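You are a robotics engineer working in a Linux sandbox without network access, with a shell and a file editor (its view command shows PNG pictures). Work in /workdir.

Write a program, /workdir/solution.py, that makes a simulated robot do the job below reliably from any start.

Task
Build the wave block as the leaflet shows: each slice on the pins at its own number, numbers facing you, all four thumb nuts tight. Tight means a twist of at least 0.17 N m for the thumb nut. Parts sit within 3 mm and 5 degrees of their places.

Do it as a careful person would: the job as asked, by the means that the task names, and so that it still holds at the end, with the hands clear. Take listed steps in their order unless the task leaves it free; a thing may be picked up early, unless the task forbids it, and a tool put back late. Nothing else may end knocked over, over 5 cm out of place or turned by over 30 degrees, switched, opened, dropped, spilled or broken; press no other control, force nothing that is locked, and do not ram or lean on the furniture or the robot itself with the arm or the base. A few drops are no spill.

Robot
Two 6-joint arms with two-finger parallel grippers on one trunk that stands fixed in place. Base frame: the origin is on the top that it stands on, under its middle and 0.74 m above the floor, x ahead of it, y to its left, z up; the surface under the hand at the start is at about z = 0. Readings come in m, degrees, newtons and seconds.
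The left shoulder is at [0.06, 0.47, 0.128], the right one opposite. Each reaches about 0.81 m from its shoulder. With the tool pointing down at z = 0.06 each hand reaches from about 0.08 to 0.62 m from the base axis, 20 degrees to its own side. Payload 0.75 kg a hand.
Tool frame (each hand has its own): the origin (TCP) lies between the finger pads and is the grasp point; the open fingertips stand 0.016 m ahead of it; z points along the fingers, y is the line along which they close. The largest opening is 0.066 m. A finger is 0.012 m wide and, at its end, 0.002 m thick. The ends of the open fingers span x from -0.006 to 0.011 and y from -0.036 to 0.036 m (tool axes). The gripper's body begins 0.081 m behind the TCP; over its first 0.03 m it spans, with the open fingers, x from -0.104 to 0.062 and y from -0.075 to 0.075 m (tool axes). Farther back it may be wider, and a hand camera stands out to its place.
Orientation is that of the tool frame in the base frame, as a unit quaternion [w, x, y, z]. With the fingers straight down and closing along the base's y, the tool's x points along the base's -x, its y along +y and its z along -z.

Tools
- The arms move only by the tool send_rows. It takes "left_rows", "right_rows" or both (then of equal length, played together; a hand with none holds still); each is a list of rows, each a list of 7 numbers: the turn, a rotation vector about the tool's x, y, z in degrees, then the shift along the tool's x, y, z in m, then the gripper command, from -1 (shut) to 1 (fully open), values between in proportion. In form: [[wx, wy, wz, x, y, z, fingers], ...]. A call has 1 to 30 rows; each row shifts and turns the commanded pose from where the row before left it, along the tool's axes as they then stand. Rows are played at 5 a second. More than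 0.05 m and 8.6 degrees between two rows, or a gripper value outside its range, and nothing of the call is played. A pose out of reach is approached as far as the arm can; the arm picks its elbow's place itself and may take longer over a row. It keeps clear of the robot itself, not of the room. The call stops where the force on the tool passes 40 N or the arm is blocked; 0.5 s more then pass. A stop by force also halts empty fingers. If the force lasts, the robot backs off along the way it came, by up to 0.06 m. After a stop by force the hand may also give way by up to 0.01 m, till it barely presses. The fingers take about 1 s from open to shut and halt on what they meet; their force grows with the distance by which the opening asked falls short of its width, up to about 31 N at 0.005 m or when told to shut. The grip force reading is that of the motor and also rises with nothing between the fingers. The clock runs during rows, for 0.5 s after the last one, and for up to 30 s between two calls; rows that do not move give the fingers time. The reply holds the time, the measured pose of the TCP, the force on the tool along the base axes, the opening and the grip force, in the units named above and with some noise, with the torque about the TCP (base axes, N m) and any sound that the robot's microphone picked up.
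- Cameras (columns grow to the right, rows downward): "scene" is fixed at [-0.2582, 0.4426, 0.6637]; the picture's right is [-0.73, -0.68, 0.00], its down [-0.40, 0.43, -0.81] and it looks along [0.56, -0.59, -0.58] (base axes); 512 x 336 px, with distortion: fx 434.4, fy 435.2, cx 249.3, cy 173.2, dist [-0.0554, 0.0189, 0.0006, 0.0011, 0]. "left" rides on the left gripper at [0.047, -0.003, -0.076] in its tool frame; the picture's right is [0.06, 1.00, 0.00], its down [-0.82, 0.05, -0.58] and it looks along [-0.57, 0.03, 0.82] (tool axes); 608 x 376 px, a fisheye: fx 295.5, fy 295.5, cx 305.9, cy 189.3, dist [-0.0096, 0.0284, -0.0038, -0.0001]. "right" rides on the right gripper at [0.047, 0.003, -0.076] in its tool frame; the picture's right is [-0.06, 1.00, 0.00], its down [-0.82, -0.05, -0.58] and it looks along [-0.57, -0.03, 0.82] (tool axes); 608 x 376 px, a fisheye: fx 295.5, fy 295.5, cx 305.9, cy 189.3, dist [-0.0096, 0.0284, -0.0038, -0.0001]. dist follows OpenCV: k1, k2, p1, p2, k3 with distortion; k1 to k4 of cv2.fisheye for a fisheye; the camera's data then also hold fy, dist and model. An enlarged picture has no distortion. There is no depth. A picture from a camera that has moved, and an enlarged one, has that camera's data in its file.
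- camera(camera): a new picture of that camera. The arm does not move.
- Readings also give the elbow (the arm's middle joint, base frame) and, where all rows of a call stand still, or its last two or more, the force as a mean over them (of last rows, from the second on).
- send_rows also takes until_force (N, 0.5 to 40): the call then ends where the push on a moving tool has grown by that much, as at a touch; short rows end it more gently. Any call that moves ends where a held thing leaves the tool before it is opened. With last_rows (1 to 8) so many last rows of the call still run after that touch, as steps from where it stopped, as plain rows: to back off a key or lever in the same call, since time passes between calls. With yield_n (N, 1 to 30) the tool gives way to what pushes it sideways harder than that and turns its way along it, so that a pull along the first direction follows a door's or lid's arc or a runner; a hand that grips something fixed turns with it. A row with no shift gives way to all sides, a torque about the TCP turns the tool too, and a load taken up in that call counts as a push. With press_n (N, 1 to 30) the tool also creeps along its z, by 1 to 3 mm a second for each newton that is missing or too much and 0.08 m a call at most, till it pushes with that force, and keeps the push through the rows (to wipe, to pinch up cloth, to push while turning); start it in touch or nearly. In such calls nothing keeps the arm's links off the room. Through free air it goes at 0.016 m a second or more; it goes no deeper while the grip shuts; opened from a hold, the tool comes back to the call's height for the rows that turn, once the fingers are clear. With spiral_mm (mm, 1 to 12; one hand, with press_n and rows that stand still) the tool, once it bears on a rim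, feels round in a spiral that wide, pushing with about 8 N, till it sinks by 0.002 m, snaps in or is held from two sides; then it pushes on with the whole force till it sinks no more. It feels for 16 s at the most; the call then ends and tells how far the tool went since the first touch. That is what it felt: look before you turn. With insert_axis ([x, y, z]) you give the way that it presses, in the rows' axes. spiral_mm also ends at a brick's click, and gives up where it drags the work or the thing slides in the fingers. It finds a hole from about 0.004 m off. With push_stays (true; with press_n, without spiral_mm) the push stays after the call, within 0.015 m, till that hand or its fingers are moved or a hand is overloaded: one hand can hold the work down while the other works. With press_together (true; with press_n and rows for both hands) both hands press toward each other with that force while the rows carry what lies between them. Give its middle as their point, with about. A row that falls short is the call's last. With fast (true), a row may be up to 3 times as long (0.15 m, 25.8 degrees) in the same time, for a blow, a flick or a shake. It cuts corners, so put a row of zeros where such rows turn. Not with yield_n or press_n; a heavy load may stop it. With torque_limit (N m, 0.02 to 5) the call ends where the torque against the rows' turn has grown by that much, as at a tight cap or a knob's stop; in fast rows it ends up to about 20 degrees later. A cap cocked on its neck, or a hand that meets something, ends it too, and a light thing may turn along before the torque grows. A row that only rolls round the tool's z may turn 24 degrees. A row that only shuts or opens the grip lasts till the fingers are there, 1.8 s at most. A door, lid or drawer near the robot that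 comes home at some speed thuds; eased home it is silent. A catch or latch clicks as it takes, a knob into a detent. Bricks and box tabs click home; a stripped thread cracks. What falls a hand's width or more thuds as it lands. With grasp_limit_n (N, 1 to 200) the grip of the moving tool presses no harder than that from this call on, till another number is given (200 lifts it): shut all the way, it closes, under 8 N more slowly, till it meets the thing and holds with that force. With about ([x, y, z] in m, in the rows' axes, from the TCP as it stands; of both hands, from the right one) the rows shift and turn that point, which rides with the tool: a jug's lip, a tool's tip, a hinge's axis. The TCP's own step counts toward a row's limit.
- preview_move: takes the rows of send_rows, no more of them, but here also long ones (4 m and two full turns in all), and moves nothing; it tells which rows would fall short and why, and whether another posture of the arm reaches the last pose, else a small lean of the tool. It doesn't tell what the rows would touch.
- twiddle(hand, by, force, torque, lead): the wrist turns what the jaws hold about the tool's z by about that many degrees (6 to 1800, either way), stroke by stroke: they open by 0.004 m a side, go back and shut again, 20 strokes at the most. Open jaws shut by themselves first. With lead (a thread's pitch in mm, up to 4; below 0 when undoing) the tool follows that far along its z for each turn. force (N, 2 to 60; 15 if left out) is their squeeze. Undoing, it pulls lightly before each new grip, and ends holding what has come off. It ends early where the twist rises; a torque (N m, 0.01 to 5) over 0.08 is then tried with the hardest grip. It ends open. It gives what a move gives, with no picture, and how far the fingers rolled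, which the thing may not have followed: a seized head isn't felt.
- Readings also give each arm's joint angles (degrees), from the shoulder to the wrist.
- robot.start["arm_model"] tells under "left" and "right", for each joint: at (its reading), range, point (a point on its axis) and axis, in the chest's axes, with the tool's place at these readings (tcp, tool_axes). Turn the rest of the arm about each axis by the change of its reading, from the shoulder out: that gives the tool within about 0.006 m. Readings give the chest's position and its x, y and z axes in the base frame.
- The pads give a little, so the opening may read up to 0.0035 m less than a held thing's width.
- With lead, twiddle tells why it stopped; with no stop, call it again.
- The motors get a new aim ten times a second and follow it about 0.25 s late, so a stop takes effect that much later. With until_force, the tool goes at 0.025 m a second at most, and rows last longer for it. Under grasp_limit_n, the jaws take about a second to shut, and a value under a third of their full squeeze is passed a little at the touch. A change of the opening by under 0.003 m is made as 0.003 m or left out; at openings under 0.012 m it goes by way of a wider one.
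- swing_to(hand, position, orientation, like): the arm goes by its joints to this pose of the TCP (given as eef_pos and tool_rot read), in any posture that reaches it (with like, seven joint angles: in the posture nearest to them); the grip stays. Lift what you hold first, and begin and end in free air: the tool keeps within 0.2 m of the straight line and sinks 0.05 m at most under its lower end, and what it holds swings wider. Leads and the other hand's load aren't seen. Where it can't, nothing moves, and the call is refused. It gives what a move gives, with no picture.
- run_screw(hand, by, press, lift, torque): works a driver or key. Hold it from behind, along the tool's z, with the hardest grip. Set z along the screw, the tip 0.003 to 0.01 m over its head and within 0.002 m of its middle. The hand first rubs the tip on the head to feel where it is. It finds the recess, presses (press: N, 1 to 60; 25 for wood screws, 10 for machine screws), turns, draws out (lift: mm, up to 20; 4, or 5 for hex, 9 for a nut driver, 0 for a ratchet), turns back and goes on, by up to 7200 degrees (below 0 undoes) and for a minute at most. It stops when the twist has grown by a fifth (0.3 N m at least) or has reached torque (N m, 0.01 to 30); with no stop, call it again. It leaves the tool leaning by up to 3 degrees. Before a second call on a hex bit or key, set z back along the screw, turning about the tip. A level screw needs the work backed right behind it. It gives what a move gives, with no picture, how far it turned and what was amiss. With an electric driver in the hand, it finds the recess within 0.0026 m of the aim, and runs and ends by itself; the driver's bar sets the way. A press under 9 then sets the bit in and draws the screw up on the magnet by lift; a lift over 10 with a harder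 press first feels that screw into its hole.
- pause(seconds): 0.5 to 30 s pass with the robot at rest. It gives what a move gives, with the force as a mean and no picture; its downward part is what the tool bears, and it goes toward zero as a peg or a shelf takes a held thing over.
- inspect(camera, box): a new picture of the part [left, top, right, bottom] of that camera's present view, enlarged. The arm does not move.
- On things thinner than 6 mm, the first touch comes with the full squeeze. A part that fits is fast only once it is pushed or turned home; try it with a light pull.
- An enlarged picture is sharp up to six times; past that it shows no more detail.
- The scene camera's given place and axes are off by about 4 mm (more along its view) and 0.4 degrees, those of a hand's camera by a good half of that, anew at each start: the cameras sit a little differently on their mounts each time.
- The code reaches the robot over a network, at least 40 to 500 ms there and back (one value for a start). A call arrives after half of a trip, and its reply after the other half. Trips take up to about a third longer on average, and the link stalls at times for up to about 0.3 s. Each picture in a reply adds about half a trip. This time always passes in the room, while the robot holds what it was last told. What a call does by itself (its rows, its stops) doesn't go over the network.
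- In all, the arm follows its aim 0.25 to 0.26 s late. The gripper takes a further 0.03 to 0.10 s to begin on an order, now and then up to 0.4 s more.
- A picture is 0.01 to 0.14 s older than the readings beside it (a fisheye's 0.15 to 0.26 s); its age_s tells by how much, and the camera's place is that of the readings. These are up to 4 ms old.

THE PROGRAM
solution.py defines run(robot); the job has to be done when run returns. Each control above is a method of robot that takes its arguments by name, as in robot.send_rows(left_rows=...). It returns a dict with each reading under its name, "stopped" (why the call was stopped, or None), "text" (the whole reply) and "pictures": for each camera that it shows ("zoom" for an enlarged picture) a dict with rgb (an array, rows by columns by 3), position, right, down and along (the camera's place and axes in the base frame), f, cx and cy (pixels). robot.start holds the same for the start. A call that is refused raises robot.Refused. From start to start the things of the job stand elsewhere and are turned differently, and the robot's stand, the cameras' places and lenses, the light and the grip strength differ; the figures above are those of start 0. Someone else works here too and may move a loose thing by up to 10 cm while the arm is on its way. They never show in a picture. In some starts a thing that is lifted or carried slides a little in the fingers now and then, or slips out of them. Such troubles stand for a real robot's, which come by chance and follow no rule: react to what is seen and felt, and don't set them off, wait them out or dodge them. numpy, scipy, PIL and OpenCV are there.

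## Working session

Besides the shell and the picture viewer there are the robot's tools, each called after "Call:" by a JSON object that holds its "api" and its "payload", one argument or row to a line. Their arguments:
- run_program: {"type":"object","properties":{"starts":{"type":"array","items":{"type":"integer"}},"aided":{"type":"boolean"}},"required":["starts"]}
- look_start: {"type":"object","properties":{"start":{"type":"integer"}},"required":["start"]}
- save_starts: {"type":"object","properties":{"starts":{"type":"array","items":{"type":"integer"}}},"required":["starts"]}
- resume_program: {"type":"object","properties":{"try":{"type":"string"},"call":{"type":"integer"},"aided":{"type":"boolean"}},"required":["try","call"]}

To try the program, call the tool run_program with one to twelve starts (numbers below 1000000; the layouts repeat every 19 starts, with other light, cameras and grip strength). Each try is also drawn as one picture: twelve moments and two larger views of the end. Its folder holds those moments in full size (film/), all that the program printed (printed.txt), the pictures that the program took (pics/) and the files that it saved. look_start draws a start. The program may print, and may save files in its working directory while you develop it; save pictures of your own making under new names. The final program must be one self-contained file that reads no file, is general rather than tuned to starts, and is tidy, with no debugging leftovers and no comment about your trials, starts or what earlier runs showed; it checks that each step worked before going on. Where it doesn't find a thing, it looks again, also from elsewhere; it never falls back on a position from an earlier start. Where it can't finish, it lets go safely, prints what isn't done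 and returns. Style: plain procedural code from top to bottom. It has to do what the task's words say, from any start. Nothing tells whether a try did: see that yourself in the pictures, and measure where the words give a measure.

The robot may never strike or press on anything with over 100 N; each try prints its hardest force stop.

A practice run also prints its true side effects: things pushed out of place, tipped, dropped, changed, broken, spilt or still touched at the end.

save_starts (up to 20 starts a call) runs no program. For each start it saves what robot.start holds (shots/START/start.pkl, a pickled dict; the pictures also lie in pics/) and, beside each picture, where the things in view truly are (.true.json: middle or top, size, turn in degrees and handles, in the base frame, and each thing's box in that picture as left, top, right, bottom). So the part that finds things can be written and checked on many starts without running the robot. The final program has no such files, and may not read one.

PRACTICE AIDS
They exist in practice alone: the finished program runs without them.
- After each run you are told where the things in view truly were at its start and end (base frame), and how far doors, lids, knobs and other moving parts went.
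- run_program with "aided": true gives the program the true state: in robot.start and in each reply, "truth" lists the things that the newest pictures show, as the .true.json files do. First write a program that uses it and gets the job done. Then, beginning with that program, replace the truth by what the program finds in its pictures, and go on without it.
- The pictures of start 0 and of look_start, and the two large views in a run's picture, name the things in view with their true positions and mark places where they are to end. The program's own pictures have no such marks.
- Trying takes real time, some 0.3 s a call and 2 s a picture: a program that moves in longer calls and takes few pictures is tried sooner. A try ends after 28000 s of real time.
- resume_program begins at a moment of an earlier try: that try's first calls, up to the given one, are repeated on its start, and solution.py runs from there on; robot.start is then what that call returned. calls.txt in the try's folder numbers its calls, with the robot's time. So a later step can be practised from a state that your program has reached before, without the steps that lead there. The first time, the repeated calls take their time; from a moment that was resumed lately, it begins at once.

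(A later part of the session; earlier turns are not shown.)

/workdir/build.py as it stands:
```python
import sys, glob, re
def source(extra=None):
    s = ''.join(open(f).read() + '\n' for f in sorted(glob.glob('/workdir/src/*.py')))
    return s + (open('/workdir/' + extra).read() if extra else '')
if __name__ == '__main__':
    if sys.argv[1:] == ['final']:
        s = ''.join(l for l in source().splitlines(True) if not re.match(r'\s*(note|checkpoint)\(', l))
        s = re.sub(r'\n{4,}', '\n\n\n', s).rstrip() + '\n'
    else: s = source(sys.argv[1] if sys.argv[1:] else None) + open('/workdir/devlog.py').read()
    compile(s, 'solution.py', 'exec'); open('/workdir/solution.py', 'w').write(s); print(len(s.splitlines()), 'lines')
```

```bash
cd /workdir; ls; wc -l src/*.py x5.py devlog.py build.py dev.py; cat src/00_head.py src/05_constants.py src/10_geometry.py
```

```text
an1.py
an2.py
an3.py
base0.py
build.py
cal1.pkl
cal1.py
cal2.py
cal3.pkl
cal3.py
cal4.py
cal5.py
dev.py
dev0.py
devlog.py
digits.pkl
geo1.py
geo2.pkl
geo2.py
geo3.py
geo4.py
geo5.py
geo6.py
geo7.py
mont.py
o1.txt
o2.txt
pics
runs
shots
solution.py
src
src_old1
st1.py
start0
t1.py
t10.py
t11.py
t12.py
t13.py
t14.py
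t15.py
t16.py
t17.py
t18.py
t19.py
t2.py
t20.py
t21.py
t22.py
t23.py
t24.py
t25.py
t26.py
t27.py
t28.py
t29.py
t3.py
t30.py
t31.py
t4.py
t5.py
t6.py
t7.py
t8.py
t9.py
v
x1.py
x2.py
x3.py
x4.py
x5.py
     8 src/00_head.py
    80 src/05_constants.py
   124 src/10_geometry.py
   202 src/20_shapes.py
    92 src/30_fit.py
   184 src/40_arm.py
   166 src/45_room.py
   152 src/50_camera.py
   250 src/60_find.py
   227 src/70_plan.py
   241 src/75_handle.py
    42 src/80_bars.py
    38 src/85_recover.py
    35 src/89_job.py
    61 x5.py
    36 devlog.py
    10 build.py
    56 dev.py
  2004 total
import math

import cv2
import numpy as np
from scipy.optimize import least_squares, linear_sum_assignment
from scipy.spatial import ConvexHull, cKDTree
from scipy.spatial.transform import Rotation

# The kit (m).
WAVE = np.array([64.3, 72.8, 77.0, 75.8, 70.5, 63.2, 56.9, 54.8, 58.1, 66.0, 76.1, 85.3, 90.6]) / 1000
SLICE_HALF_THICKNESS, SLICE_HALF_FOOT, SLICE_HALF_BODY = 0.009, 0.039, 0.022
FOOT_HEIGHT = 0.0147
SLICE_HOLE_RADIUS, STUD_HOLE_RADIUS = 0.0034, 0.0036
SPACER_HALF_WIDTH, SPACER_HALF_LENGTH = 0.0109, 0.0409
BAR_HALF_WIDTH, BAR_HALF_LENGTH = 0.007, 0.163
NUT_HEIGHT, NUT_RADIUS, NUT_FACE_RADIUS, NUT_HOLE_RADIUS, NUT_COLLAR = 0.016, 0.012, 0.011, 0.0033, 0.005
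PLATE_HEIGHT, PLATE_HALF_LENGTH, PLATE_FRONT, PLATE_BACK = 0.0138, 0.1836, -0.0619, 0.0487
STRIP_HALF_LENGTH, STRIP_FRONT, STRIP_BACK = 0.120, -0.059, -0.043
PIN_PITCH, ROW_HALF_SPACING, STUD_X = 0.019, 0.0305, 0.150
PIN_HEIGHT, STUD_HEIGHT = 0.0119, 0.038
PIN_PROFILE = [(0.00295, 0.0), (0.00295, 0.0102), (0.00175, PIN_HEIGHT)]
STUD_PROFILE = [(0.003, 0.0), (0.003, 0.037), (0.002, STUD_HEIGHT)]
LEAFLET_HALF_WIDTH, LEAFLET_TOP, LEAFLET_DEPTH = 0.211, (0.125, 0.272), 0.16
KIT = {"slice": 12, "spacer": 2, "bar": 2, "nut": 4}

# The printed figures as strokes (mm), and how warm the white, grey and blue slices look beside the table.
FIGURES = {
    "0": [[(0, 5.5), (2.3, 4), (3.1, 0), (2.3, -4), (0, -5.5), (-2.3, -4), (-3.1, 0), (-2.3, 4), (0, 5.5)]],
    "1": [[(-3, 3.3), (0.3, 5.4), (0.3, -5.4)], [(-3.1, -5.4), (3.4, -5.4)]],
    "2": [[(-3, 3), (-2, 5), (0, 5.5), (2.2, 4.8), (3, 3), (2, 0.6), (-1.5, -2.4), (-3.2, -5.4), (3.5, -5.4)]],
    "3": [[(-3, 3.4), (-1.8, 5.1), (0, 5.5), (2.3, 4.7), (2.8, 2.8), (1.6, 0.7), (-0.7, 0.1), (1.6, -0.3),
           (3.2, -2.6), (2.3, -4.8), (0, -5.5), (-2.2, -4.8), (-3.3, -3)]],
    "4": [[(2, -5.6), (2, 5.4), (1, 5.4), (-3.8, -2.6), (4, -2.6)]],
    "5": [[(3, 5.4), (-2.5, 5.4), (-2.9, 0), (0, 1.2), (2.4, 0.3), (3.3, -2), (2.3, -4.7), (0, -5.5),
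           (-2.2, -4.8), (-3.2, -3.2)]],
    "6": [[(2.8, 4), (1.5, 5.3), (0, 5.5), (-2.2, 4), (-3.1, 0), (-2.3, -4.2), (0, -5.5), (2.3, -4.6), (3.2, -2),
           (2.3, 0.4), (0.2, 1.2), (-2.8, -0.5)]],
    "7": [[(-3.4, 5.4), (3.2, 5.4), (0.2, 0), (-1, -5.6)]],
    "8": [[(0, 0.3), (-2.3, 1.3), (-2.8, 3.2), (-1.8, 5.1), (1.8, 5.1), (2.8, 3.2), (2.3, 1.3), (0, 0.3), (-2.6, -0.8),
           (-3.2, -2.8), (-2, -5.1), (2, -5.1), (3.2, -2.8), (2.6, -0.8), (0, 0.3)]],
    "9": [[(-2.8, -4), (-1.5, -5.3), (0, -5.5), (2.2, -4), (3.1, 0), (2.3, 4.2), (0, 5.5), (-2.3, 4.6), (-3.2, 2),
           (-2.3, -0.4), (-0.2, -1.2), (2.8, 0.5)]],
}
SLICE_WARMTH = {1: 0.33, 2: 0.09, 0: -0.28}

# The hand (m, tool frame; a finger's y counts outward from its pad).
HANDS = ("left", "right")
FULL_GAP = 0.066
FINGER_EDGES = np.array([[8.35, 0.47, 18.46], [-1.6, 0.09, 17.5], [16.2, 18.0, -21.2], [-20.5, 5.3, -34.2]]) / 1000
FINGER_SECTIONS = np.array([[-2.5, 9, 0, 2.5, 18], [-10, 13, 1.8, 11, -2], [-17, 18, 3.7, 18.5, -21],
                            [-27, 31, 6.5, 26, -46], [-27, 31, 7.5, 26, -56], [-22, 24, 8, 26, -68]]) / 1000
HAND_BOXES = np.array([[-22, 24, -75, 75, -94, -68], [20, 62, -16, 16, -98, -72],
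                       [-104, -25, -26, 26, -138, -90], [-32, 32, -32, 32, -230, -90]]) / 1000
PAD = np.array([0.003, 0.0, 0.012])
CAMERA_PLACE, PICTURE_SIZE = np.array([0.047, 0.0, -0.076]), (608, 376)

# The arm (m and degrees), with the joints of both arms counted the same way round.
UPPER_ARM, FOREARM, WRIST_TO_TCP = np.array([0.05955, 0.0, 0.3]), 0.3, 0.2
JOINT_LOW = np.array([-120.0, -95.0, 16.0, -95.0, 14.0, -170.0])
JOINT_HIGH = np.array([120.0, 66.0, 166.0, 95.0, 122.0, 170.0])
JOINT_FRICTION = np.array([0.16, 0.4, 0.4, 0.16, 0.17, 0.16])
FRICTION_PER_LEVER, SAG_PER_LEVER = np.array([0, 1.9, 0, 0, 0, 0]), np.array([0, 3.9, 1.0, 0, 0, 0])
ROW_SHIFT, ROW_TURN, ROWS_PER_CALL = 0.048, 8.4, 30
DOWN = np.diag([-1.0, 1.0, -1.0])

# The top on which the work lies (m).
WORK_AREA, MAP_CELL, CLUTTER_CELL = (0.02, 0.74, -0.62, 0.46), 0.002, 0.004
HOME, TRAVEL_ROOM = np.array([0.26, 0.0, 0.27]), 0.016

# Points of the table that each hand looks at first (m), with the camera's yaw and lean (degrees).
SURVEY = {
    "right": [(0.27, -0.17, 0, 10), (0.23, -0.1, 20, 0), (0.3, -0.04, 90, 0), (0.28, -0.16, 90, 15),
              (0.3, -0.28, 100, 10), (0.17, -0.25, 75, 10), (0.4, -0.15, 0, 5), (0.52, -0.13, 10, -20),
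              (0.55, -0.42, 0, -15), (0.44, -0.45, 0, 5), (0.33, -0.44, 0, 10), (0.25, -0.47, 0, 22),
              (0.35, -0.53, -90, 5), (0.35, -0.41, -90, 10), (0.33, -0.27, -80, 25)],
    "left": [(0.28, -0.09, -35, -12), (0.22, 0.02, -5, 5), (0.28, -0.13, -90, -20), (0.29, 0.0, -90, 0),
             (0.15, 0.08, -60, 10), (0.33, 0.1, -100, 10), (0.38, 0.22, -90, 10), (0.3, 0.16, 0, 12),
             (0.42, 0.12, 0, 5), (0.54, 0.15, 0, -18), (0.38, 0.34, -20, 10), (0.36, 0.1, 60, 25)],
}


# How far each finger stands off a part before it is taken and after it is seated (m), and what a regrasp costs.
PICK_SLACK, TIGHT_SLACK, SEAT_SLACK, REGRASP_COST = 0.007, 0.004, 0.003, 3.0

# The share of a thing's edges that a picture has to show for it to count as seen, and under which it is gone.
SEEN, GONE = 0.55, 0.3


# ---------------------------------------------------------------- poses and lenses

def frame(position=(0, 0, 0), rotation=None):
    pose = np.eye(4)
    pose[:3, 3] = position
    if rotation is not None:
        pose[:3, :3] = rotation
    return pose


def turn(axis, degrees):
    c, s = math.cos(math.radians(degrees)), math.sin(math.radians(degrees))
    if axis == "x":
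        return np.array([[1, 0, 0], [0, c, -s], [0, s, c]])
    if axis == "y":
        return np.array([[c, 0, s], [0, 1, 0], [-s, 0, c]])
    return np.array([[c, -s, 0], [s, c, 0], [0, 0, 1]])


def upright(x, y, z, yaw):
    return frame((x, y, z), turn("z", yaw))


def raised(pose, height):
    return frame((0, 0, height)) @ pose


def inverse(pose):
    back = pose[:3, :3].T
    return frame(-back @ pose[:3, 3], back)


def carry(pose, points):
    return np.asarray(points) @ pose[:3, :3].T + pose[:3, 3]


def rotation_of(vector):
    return cv2.Rodrigues(np.asarray(vector, float))[0]


def vector_of(rotation):
    return Rotation.from_matrix(rotation).as_rotvec()


def pose_of(step):
    """The pose given by a shift (m) and a rotation vector (radians)."""
    return frame(step[:3], rotation_of(step[3:]))


def step_of(pose):
    return np.concatenate([pose[:3, 3], vector_of(pose[:3, :3])])


def spread(shift_mm, turn_degrees):
    """Six standard deviations in m and radians; each argument is one number or three."""
    return np.concatenate([np.ones(3) * shift_mm / 1000, np.radians(np.ones(3) * turn_degrees)])


def yaw_of(pose):
    return math.degrees(math.atan2(pose[1, 0], pose[0, 0]))


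def tilt_of(pose):
    return math.degrees(math.acos(np.clip(pose[2, 2], -1, 1)))


def apart(first, second):
    """Distance (m) and angle (degrees) between two poses."""
    step = step_of(inverse(first) @ second)
    return np.linalg.norm(step[:3]), math.degrees(np.linalg.norm(step[3:]))


def unit(vectors):
    vectors = np.asarray(vectors, float)
    return vectors / (np.linalg.norm(vectors, axis=-1, keepdims=True) + 1e-12)


def lens_pixels(lens, points):
    """Pixels of points that are given in the camera's own frame."""
    x, y, z = points[..., 0], points[..., 1], points[..., 2]
    if lens.get("model") == "fisheye":
        radius = np.hypot(x, y) + 1e-12
        angle = np.arctan2(radius, z)
        k, square = lens["dist"], np.minimum(angle * angle, 2.5)
        scale = angle * (1 + square * (k[0] + square * (k[1] + square * (k[2] + square * k[3])))) / radius
    else:
        scale = 1 / np.maximum(z, 1e-4)
    return np.stack([lens["f"] * x * scale + lens["cx"],
                     lens.get("fy", lens["f"]) * y * scale + lens["cy"]], -1)


def lens_rays(lens, pixels):
    a = (pixels[..., 0] - lens["cx"]) / lens["f"]
    b = (pixels[..., 1] - lens["cy"]) / lens.get("fy", lens["f"])
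    if lens.get("model") != "fisheye":
        return unit(np.stack([a, b, np.ones_like(a)], -1))
    bent = np.hypot(a, b) + 1e-12
    angle, k = bent, lens["dist"]
    for _ in range(6):
        square = angle * angle
        angle = bent / (1 + square * (k[0] + square * (k[1] + square * (k[2] + square * k[3]))))
    return np.stack([a * np.sin(angle) / bent, b * np.sin(angle) / bent, np.cos(angle)], -1)


def pixels_of(view, points):
    return lens_pixels(view["lens"], (points - view["pose"][:3, 3]) @ view["pose"][:3, :3])


def ground_points(view, pixels, height):
    """Where the rays through these pixels meet a level plane."""
    rays = lens_rays(view["lens"], np.asarray(pixels, float)) @ view["pose"][:3, :3].T
    eye = view["pose"][:3, 3]
    return eye + rays * ((height - eye[2]) / np.minimum(rays[..., 2], -1e-3))[..., None]


def sample(image, pixels, nearest=False):
    """The image's values at an array of pixels of any shape; 0 outside."""
    flat = np.clip(pixels.reshape(-1, 2), -50, 5000).astype(np.float32)
    count = len(flat)
    flat = np.pad(flat, ((0, -count % 256 if count else 256), (0, 0))).reshape(-1, 256, 2)
    values = cv2.remap(image, flat, None, cv2.INTER_NEAREST if nearest else cv2.INTER_LINEAR)
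    return values.reshape((-1,) + image.shape[2:])[:count].reshape(pixels.shape[:-1] + image.shape[2:])
```

```bash
cd /workdir; cat src/20_shapes.py src/30_fit.py
```

```text
# ---------------------------------------------------------------- shapes of the parts

def empty_shape():
    return {"points": np.zeros((0, 3)), "tangents": np.zeros((0, 3)), "solids": [], "rounds": []}


def add_line(shape, start, end, gap=0.003):
    start, end = np.array(start, float), np.array(end, float)
    length = np.linalg.norm(end - start)
    count = int(np.clip(round(length / gap), 3, 36))
    share = (0.0012 + (length - 0.0024) * (np.arange(count) + 0.5) / count) / length
    shape["points"] = np.vstack([shape["points"], start + share[:, None] * (end - start)])
    shape["tangents"] = np.vstack([shape["tangents"], np.tile((end - start) / length, (count, 1))])


def add_loop(shape, corners):
    for index, corner in enumerate(corners):
        add_line(shape, corner, corners[index - 1])


def circle(x, y, z, radius, count):
    angles = np.arange(count) * 2 * np.pi / count
    return np.stack([x + radius * np.cos(angles), y + radius * np.sin(angles), np.full(count, z)], 1)


def add_ring(shape, x, y, z, radius, count=14):
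    shape["points"] = np.vstack([shape["points"], circle(x, y, z, radius, count)])
    shape["tangents"] = np.vstack([shape["tangents"], np.cross([0, 0, 1], circle(0, 0, 0, 1, count))])


def solid_of(corners):
    """A convex body as its corners and its faces' planes."""
    corners = np.array(corners, float)
    return {"corners": corners, "planes": np.unique(np.round(ConvexHull(corners).equations, 7), axis=0)}


def rectangle(x0, x1, y0, y1, z):
    return [(x0, y0, z), (x1, y0, z), (x1, y1, z), (x0, y1, z)]


def box(x0, x1, y0, y1, z0, z1):
    return solid_of(rectangle(x0, x1, y0, y1, z0) + rectangle(x0, x1, y0, y1, z1))


def add_block(shape, half_x, half_y, height):
    low, high = (rectangle(-half_x, half_x, -half_y, half_y, z) for z in (0, height))
    add_loop(shape, low)
    add_loop(shape, high)
    for below, above in zip(low, high):
        add_line(shape, below, above)
    shape["solids"].append(solid_of(low + high))


def add_round(shape, x, y, profile):
    """A turned body on an upright axis; profile lists (radius, height) from the bottom up."""
    shape["rounds"].append((x, y, np.array(profile)))
    shape["solids"].append(solid_of(np.vstack([circle(x, y, z, r, 10) for r, z in profile])))


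def slice_shape(number):
    """Origin under the middle; x points to the next higher number, the numbered end is at -y."""
    shape = empty_shape()
    x, foot, body = SLICE_HALF_THICKNESS, SLICE_HALF_FOOT, SLICE_HALF_BODY
    tops = {-1: WAVE[number - 1], 1: WAVE[number]}
    add_loop(shape, rectangle(-x, x, -foot, foot, 0))
    for end in (-1, 1):
        add_loop(shape, rectangle(-x, x, end * body, end * foot, FOOT_HEIGHT))
        add_ring(shape, 0, end * ROW_HALF_SPACING, FOOT_HEIGHT, SLICE_HOLE_RADIUS)
        for side in (-1, 1):
            add_line(shape, (side * x, end * foot, 0), (side * x, end * foot, FOOT_HEIGHT))
            add_line(shape, (side * x, end * body, FOOT_HEIGHT), (side * x, end * body, tops[side]))
    top = [(side * x, end * body, tops[side]) for side, end in ((-1, -1), (1, -1), (1, 1), (-1, 1))]
    add_loop(shape, top)
    shape["solids"] = [box(-x, x, -foot, foot, 0, FOOT_HEIGHT), solid_of(rectangle(-x, x, -body, body, 0) + top)]
    return shape


def drilled_shape(half_x, half_y, hole_y):
    """A spacer or a bar: origin under the middle, the two holes along y."""
    shape = empty_shape()
    add_block(shape, half_x, half_y, FOOT_HEIGHT)
    for end in (-1, 1):
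        add_ring(shape, 0, end * hole_y, FOOT_HEIGHT, STUD_HOLE_RADIUS)
    return shape


def pin_x(number):
    return (number - 6.5) * PIN_PITCH


def plate_shape():
    """Origin on the table under the pins' middle, with the axes of a slice that sits on it."""
    shape = empty_shape()
    outline = rectangle(-PLATE_HALF_LENGTH, PLATE_HALF_LENGTH, PLATE_FRONT, PLATE_BACK, PLATE_HEIGHT)
    add_loop(shape, outline)
    add_loop(shape, rectangle(-STRIP_HALF_LENGTH, STRIP_HALF_LENGTH, STRIP_FRONT, STRIP_BACK, PLATE_HEIGHT))
    shape["solids"].append(box(-PLATE_HALF_LENGTH, PLATE_HALF_LENGTH, PLATE_FRONT, PLATE_BACK, 0, PLATE_HEIGHT))
    for y in (-ROW_HALF_SPACING, ROW_HALF_SPACING):
        for number in range(1, 13):
            add_round(shape, pin_x(number), y, [(r, PLATE_HEIGHT + z) for r, z in PIN_PROFILE])
        for x in (-STUD_X, STUD_X):
            add_round(shape, x, y, [(r, PLATE_HEIGHT + z) for r, z in STUD_PROFILE])
    return shape


def nut_shape():
    shape = empty_shape()
    add_ring(shape, 0, 0, NUT_HEIGHT, NUT_HOLE_RADIUS, 20)
    add_ring(shape, 0, 0, NUT_HEIGHT, NUT_FACE_RADIUS, 32)
    add_round(shape, 0, 0, [(NUT_RADIUS, NUT_COLLAR), (NUT_RADIUS, NUT_HEIGHT - 0.001)])
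    shape["solids"].append(solid_of(np.vstack([circle(0, 0, z, 0.008, 8) for z in (0, NUT_COLLAR)])))
    return shape


def leaflet_shape():
    """Origin under the middle of the leaning sheet's lower edge, with y pointing away from the reader."""
    shape = empty_shape()
    half = LEAFLET_HALF_WIDTH
    sheet = [(-half, 0, 0), (half, 0, 0), (half, *LEAFLET_TOP), (-half, *LEAFLET_TOP)]
    add_loop(shape, sheet)
    shape["solids"].append(solid_of(sheet + [(-half, LEAFLET_DEPTH, 0), (half, LEAFLET_DEPTH, 0)]))
    return shape


def kit_shapes():
    shapes = {number: slice_shape(number) for number in range(1, 13)}
    low = shapes[1]["points"][:, 2] < WAVE.min() - 0.003
    shapes["slice"] = dict(shapes[7], points=shapes[1]["points"][low], tangents=shapes[1]["tangents"][low])
    shapes["spacer"] = drilled_shape(SPACER_HALF_WIDTH, SPACER_HALF_LENGTH, ROW_HALF_SPACING)
    shapes["bar"] = drilled_shape(BAR_HALF_WIDTH, BAR_HALF_LENGTH, STUD_X)
    shapes["nut"] = nut_shape()
    for shape in shapes.values():
        shape["skin"] = skin_of(shape["solids"], 0.008)
    return {**shapes, "plate": plate_shape(), "leaflet": leaflet_shape()}


def finger_solids(gap):
    solids = []
    for side in (-1, 1):
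        rings = [rectangle(x0, x1, side * (gap / 2 + y0), side * (gap / 2 + y1), z)
                 for x0, x1, y0, y1, z in FINGER_SECTIONS]
        solids += [solid_of(sum(rings[:3], [])), solid_of(sum(rings[2:], []))]
    return solids


def finger_shape(gap):
    """The fingers' edges that stand out in the hand's own camera."""
    shape = empty_shape()
    for side in (-1, 1):
        near_tip, far_tip, near_root, far_root = (FINGER_EDGES + [0, gap / 2, 0]) * [1, side, 1]
        add_line(shape, near_tip, far_tip, 0.001)
        add_line(shape, near_tip, near_root, 0.002)
        add_line(shape, far_tip, far_root, 0.003)
    return shape


def outline_points(shape, eye):
    """Points and tangents of a shape's edges and of its round bodies' rims as seen from eye."""
    points, tangents = [shape["points"]], [shape["tangents"]]
    for x, y, profile in shape["rounds"]:
        sight = unit(np.array([x, y, profile[:, 1].mean()]) - eye)
        across = unit(np.cross(sight, [1e-4, 0, 1]))
        count = 10 if profile[:, 0].max() < 0.005 else 24
        flat = circle(0, 0, 0, 1, count * 2)[1::2]
        outward = flat[:, :1] * across + flat[:, 1:2] * np.cross(sight, across)
        level = np.linalg.norm(outward[:, :2], axis=1)
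        rim = profile[np.argmax(level[:, None] * profile[:, 0] + outward[:, 2:] * profile[:, 1], axis=1)]
        points.append(np.column_stack([(x, y) + unit(outward[:, :2]) * rim[:, :1], rim[:, 1]]))
        tangents.append(np.cross(sight, outward))
        if abs(sight[2]) < 0.99:
            (radius, low), (_, high) = profile[:2]
            heights = np.linspace(low, high, max(4, int((high - low) / 0.003) + 2))[1:-1]
            for side in (-1, 1):
                points.append(np.array([x, y, 0]) + side * radius * across + heights[:, None] * [0, 0, 1])
                tangents.append(np.tile([0.0, 0.0, 1.0], (len(heights), 1)))
    return np.vstack(points), np.vstack(tangents)


def hidden(points, eye, bodies, swell=0.0):
    """Which points are covered by the bodies, a list of (solids, pose), grown by swell."""
    covered = np.zeros(len(points), bool)
    for solids, pose in bodies:
        back = inverse(pose)
        start, origin = carry(back, points), carry(back, eye)
        way = origin - start
        length = np.einsum("ij,ij->i", way, way)
        for solid in solids:
            middle = solid["corners"].mean(0)
            reach = np.linalg.norm(solid["corners"] - middle, axis=1).max() + 2 * max(swell, 0)
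            share = np.clip(np.einsum("ij,ij->i", middle - start, way) / length, 0, 1)
            near = np.nonzero(np.linalg.norm(start + share[:, None] * way - middle, axis=1) < reach)[0]
            if len(near) == 0:
                continue
            height = start[near] @ solid["planes"][:, :3].T + solid["planes"][:, 3] - swell
            rate = way[near] @ solid["planes"][:, :3].T
            crossing = -height / np.where(np.abs(rate) < 1e-12, 1e-12, rate)
            enter = np.where(rate <= -1e-12, crossing, 0).max(1)
            leave = np.where(rate > -1e-12, crossing, 1).min(1)
            covered[near] |= np.maximum(enter, 0) < np.minimum(leave, 1)
    return covered


# ---------------------------------------------------------------- fitting shapes to pictures

def make_view(picture, pose):
    lens = {key: picture[key] for key in ("f", "fy", "cx", "cy", "dist", "model") if key in picture}
    image = cv2.GaussianBlur(np.asarray(picture["rgb"], np.float32), (0, 0), 0.7)
    rows, columns = np.indices(image.shape[:2])
    clear = np.zeros(image.shape[:2], np.uint8)
    clear[3:-3, 3:-3] = 1
    if lens.get("model") == "fisheye":
        clear[np.hypot(columns - lens["cx"], rows - lens["cy"]) > 1.08 * lens["f"]] = 0
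    return {"lens": lens, "image": image, "clear": clear, "pose": pose}


def visible_edges(view, shape, pose, blockers):
    """The shape's edge points that the view can see: own-frame points, pixels and pixel normals."""
    eye = view["pose"][:3, 3]
    points, tangents = outline_points(shape, carry(inverse(pose), eye))
    placed = carry(pose, points)
    pixels = pixels_of(view, placed)
    keep = sample(view["clear"], pixels, True) > 0
    keep[keep] = ~hidden(placed[keep], eye, [(shape["solids"], pose)], -0.00015)
    keep[keep] = ~hidden(placed[keep], eye, blockers, -0.00015)
    points, pixels = points[keep], pixels[keep]
    along = pixels_of(view, carry(pose, points + tangents[keep] * 1e-4)) - pixels
    span = np.linalg.norm(along, axis=1) * np.linalg.norm(placed[keep] - eye, axis=1) / view["lens"]["f"]
    keep = span > 0.15e-4
    return points[keep], pixels[keep], unit(along[keep]) @ np.array([[0.0, 1.0], [-1.0, 0.0]])


def edge_profiles(view, pixels, normals, reach):
    """Offsets along the normals and the contrast of an edge at each of them."""
    offsets = np.arange(-math.ceil(reach * 2) - 2, math.ceil(reach * 2) + 3) * 0.5
    line = pixels[:, None] + offsets[:, None] * normals[:, None]
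    aside = (normals @ np.array([[0.0, 1.0], [-1.0, 0.0]]))[:, None]
    colours = sum(sample(view["image"], line + shift * aside) for shift in (-0.8, 0.8)) / 2
    change = np.linalg.norm(colours[:, 2:] - colours[:, :-2], axis=2)
    return offsets[1:-1], change, colours[:, 1:-1].mean(2)


def find_edges(view, pixels, normals, reach):
    """For each pixel, the offset to the likeliest edge within reach, and how clear it is (0 to 1)."""
    offsets, change, brightness = edge_profiles(view, pixels, normals, reach)
    inner = change[:, 1:-1]
    peak = (inner >= change[:, :-2]) & (inner > change[:, 2:])
    clarity = np.clip((inner - 1.5) / (0.07 * brightness[:, 1:-1] + 2.5), 0, None)
    clarity = peak * clarity / (1 + clarity)
    best = np.argmax(clarity ** 2 * np.exp(-(offsets[1:-1] / reach) ** 2), axis=1)
    index = np.arange(len(pixels))
    before, top, after = change[index, best], change[index, best + 1], change[index, best + 2]
    fine = np.clip((after - before) / (2 * (2 * top - before - after) + 1e-9), -0.5, 0.5)
    return offsets[best + 1] + 0.5 * fine, clarity[index, best]


def edge_slopes(view, points, normals, pose):
    """How the edge points move along their normals for a small step of the pose in its own frame."""
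    placed = carry(pose, points)
    pixels = pixels_of(view, placed)
    slopes = np.stack([np.sum((pixels_of(view, placed + 1e-5 * pose[:3, axis]) - pixels) * normals, 1)
                       for axis in range(3)], 1) / 1e-5
    return np.hstack([slopes, np.cross(points, slopes)])


def fit_pose(views, shape, guess, sigma, blockers=(), reaches=(6, 4, 2.5, 1.5, 1.5), start=None):
    """Fit a shape's edges to the views, with sigma as the doubt about the guess in its own frame.

    Returns the pose, the share of edge points that met an edge, their count and the fit's weight.
    """
    pose = guess if start is None else start
    weight, support, count = np.zeros((6, 6)), 0.0, 0
    for reach in reaches:
        slopes, offsets, clarity = [], [], []
        for view in views:
            points, pixels, normals = visible_edges(view, shape, pose, blockers)
            scale = view["lens"]["f"] / 300
            offset, clear = find_edges(view, pixels, normals, reach * scale ** 0.8)
            slopes.append(edge_slopes(view, points, normals, pose) / scale ** 0.5)
            offsets.append(offset / scale ** 0.5)
            clarity.append(clear)
        slopes, offsets, clarity = np.vstack(slopes), np.concatenate(offsets), np.concatenate(clarity)
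        count = len(offsets)
        if count < 8:
            return {"pose": pose, "support": 0.0, "count": count, "weight": np.zeros((6, 6))}
        drift, step = step_of(inverse(guess) @ pose), np.zeros(6)
        for width in np.array([0.8, 0.5, 0.35, 0.3]) * reach:
            trust = clarity ** 2 / (1 + ((offsets - slopes @ step) / width) ** 2) ** 2 / (0.35 * reach) ** 2
            weight = slopes.T @ (slopes * trust[:, None])
            step = np.linalg.solve(weight + np.diag(sigma ** -2.0), slopes.T @ (trust * offsets) - drift / sigma ** 2)
        pose = pose @ pose_of(step)
        support = float(np.mean(np.minimum(clarity * 2, 1) * np.exp(-((offsets - slopes @ step) / 0.9) ** 2)))
    return {"pose": pose, "support": support, "count": count, "weight": weight}
```

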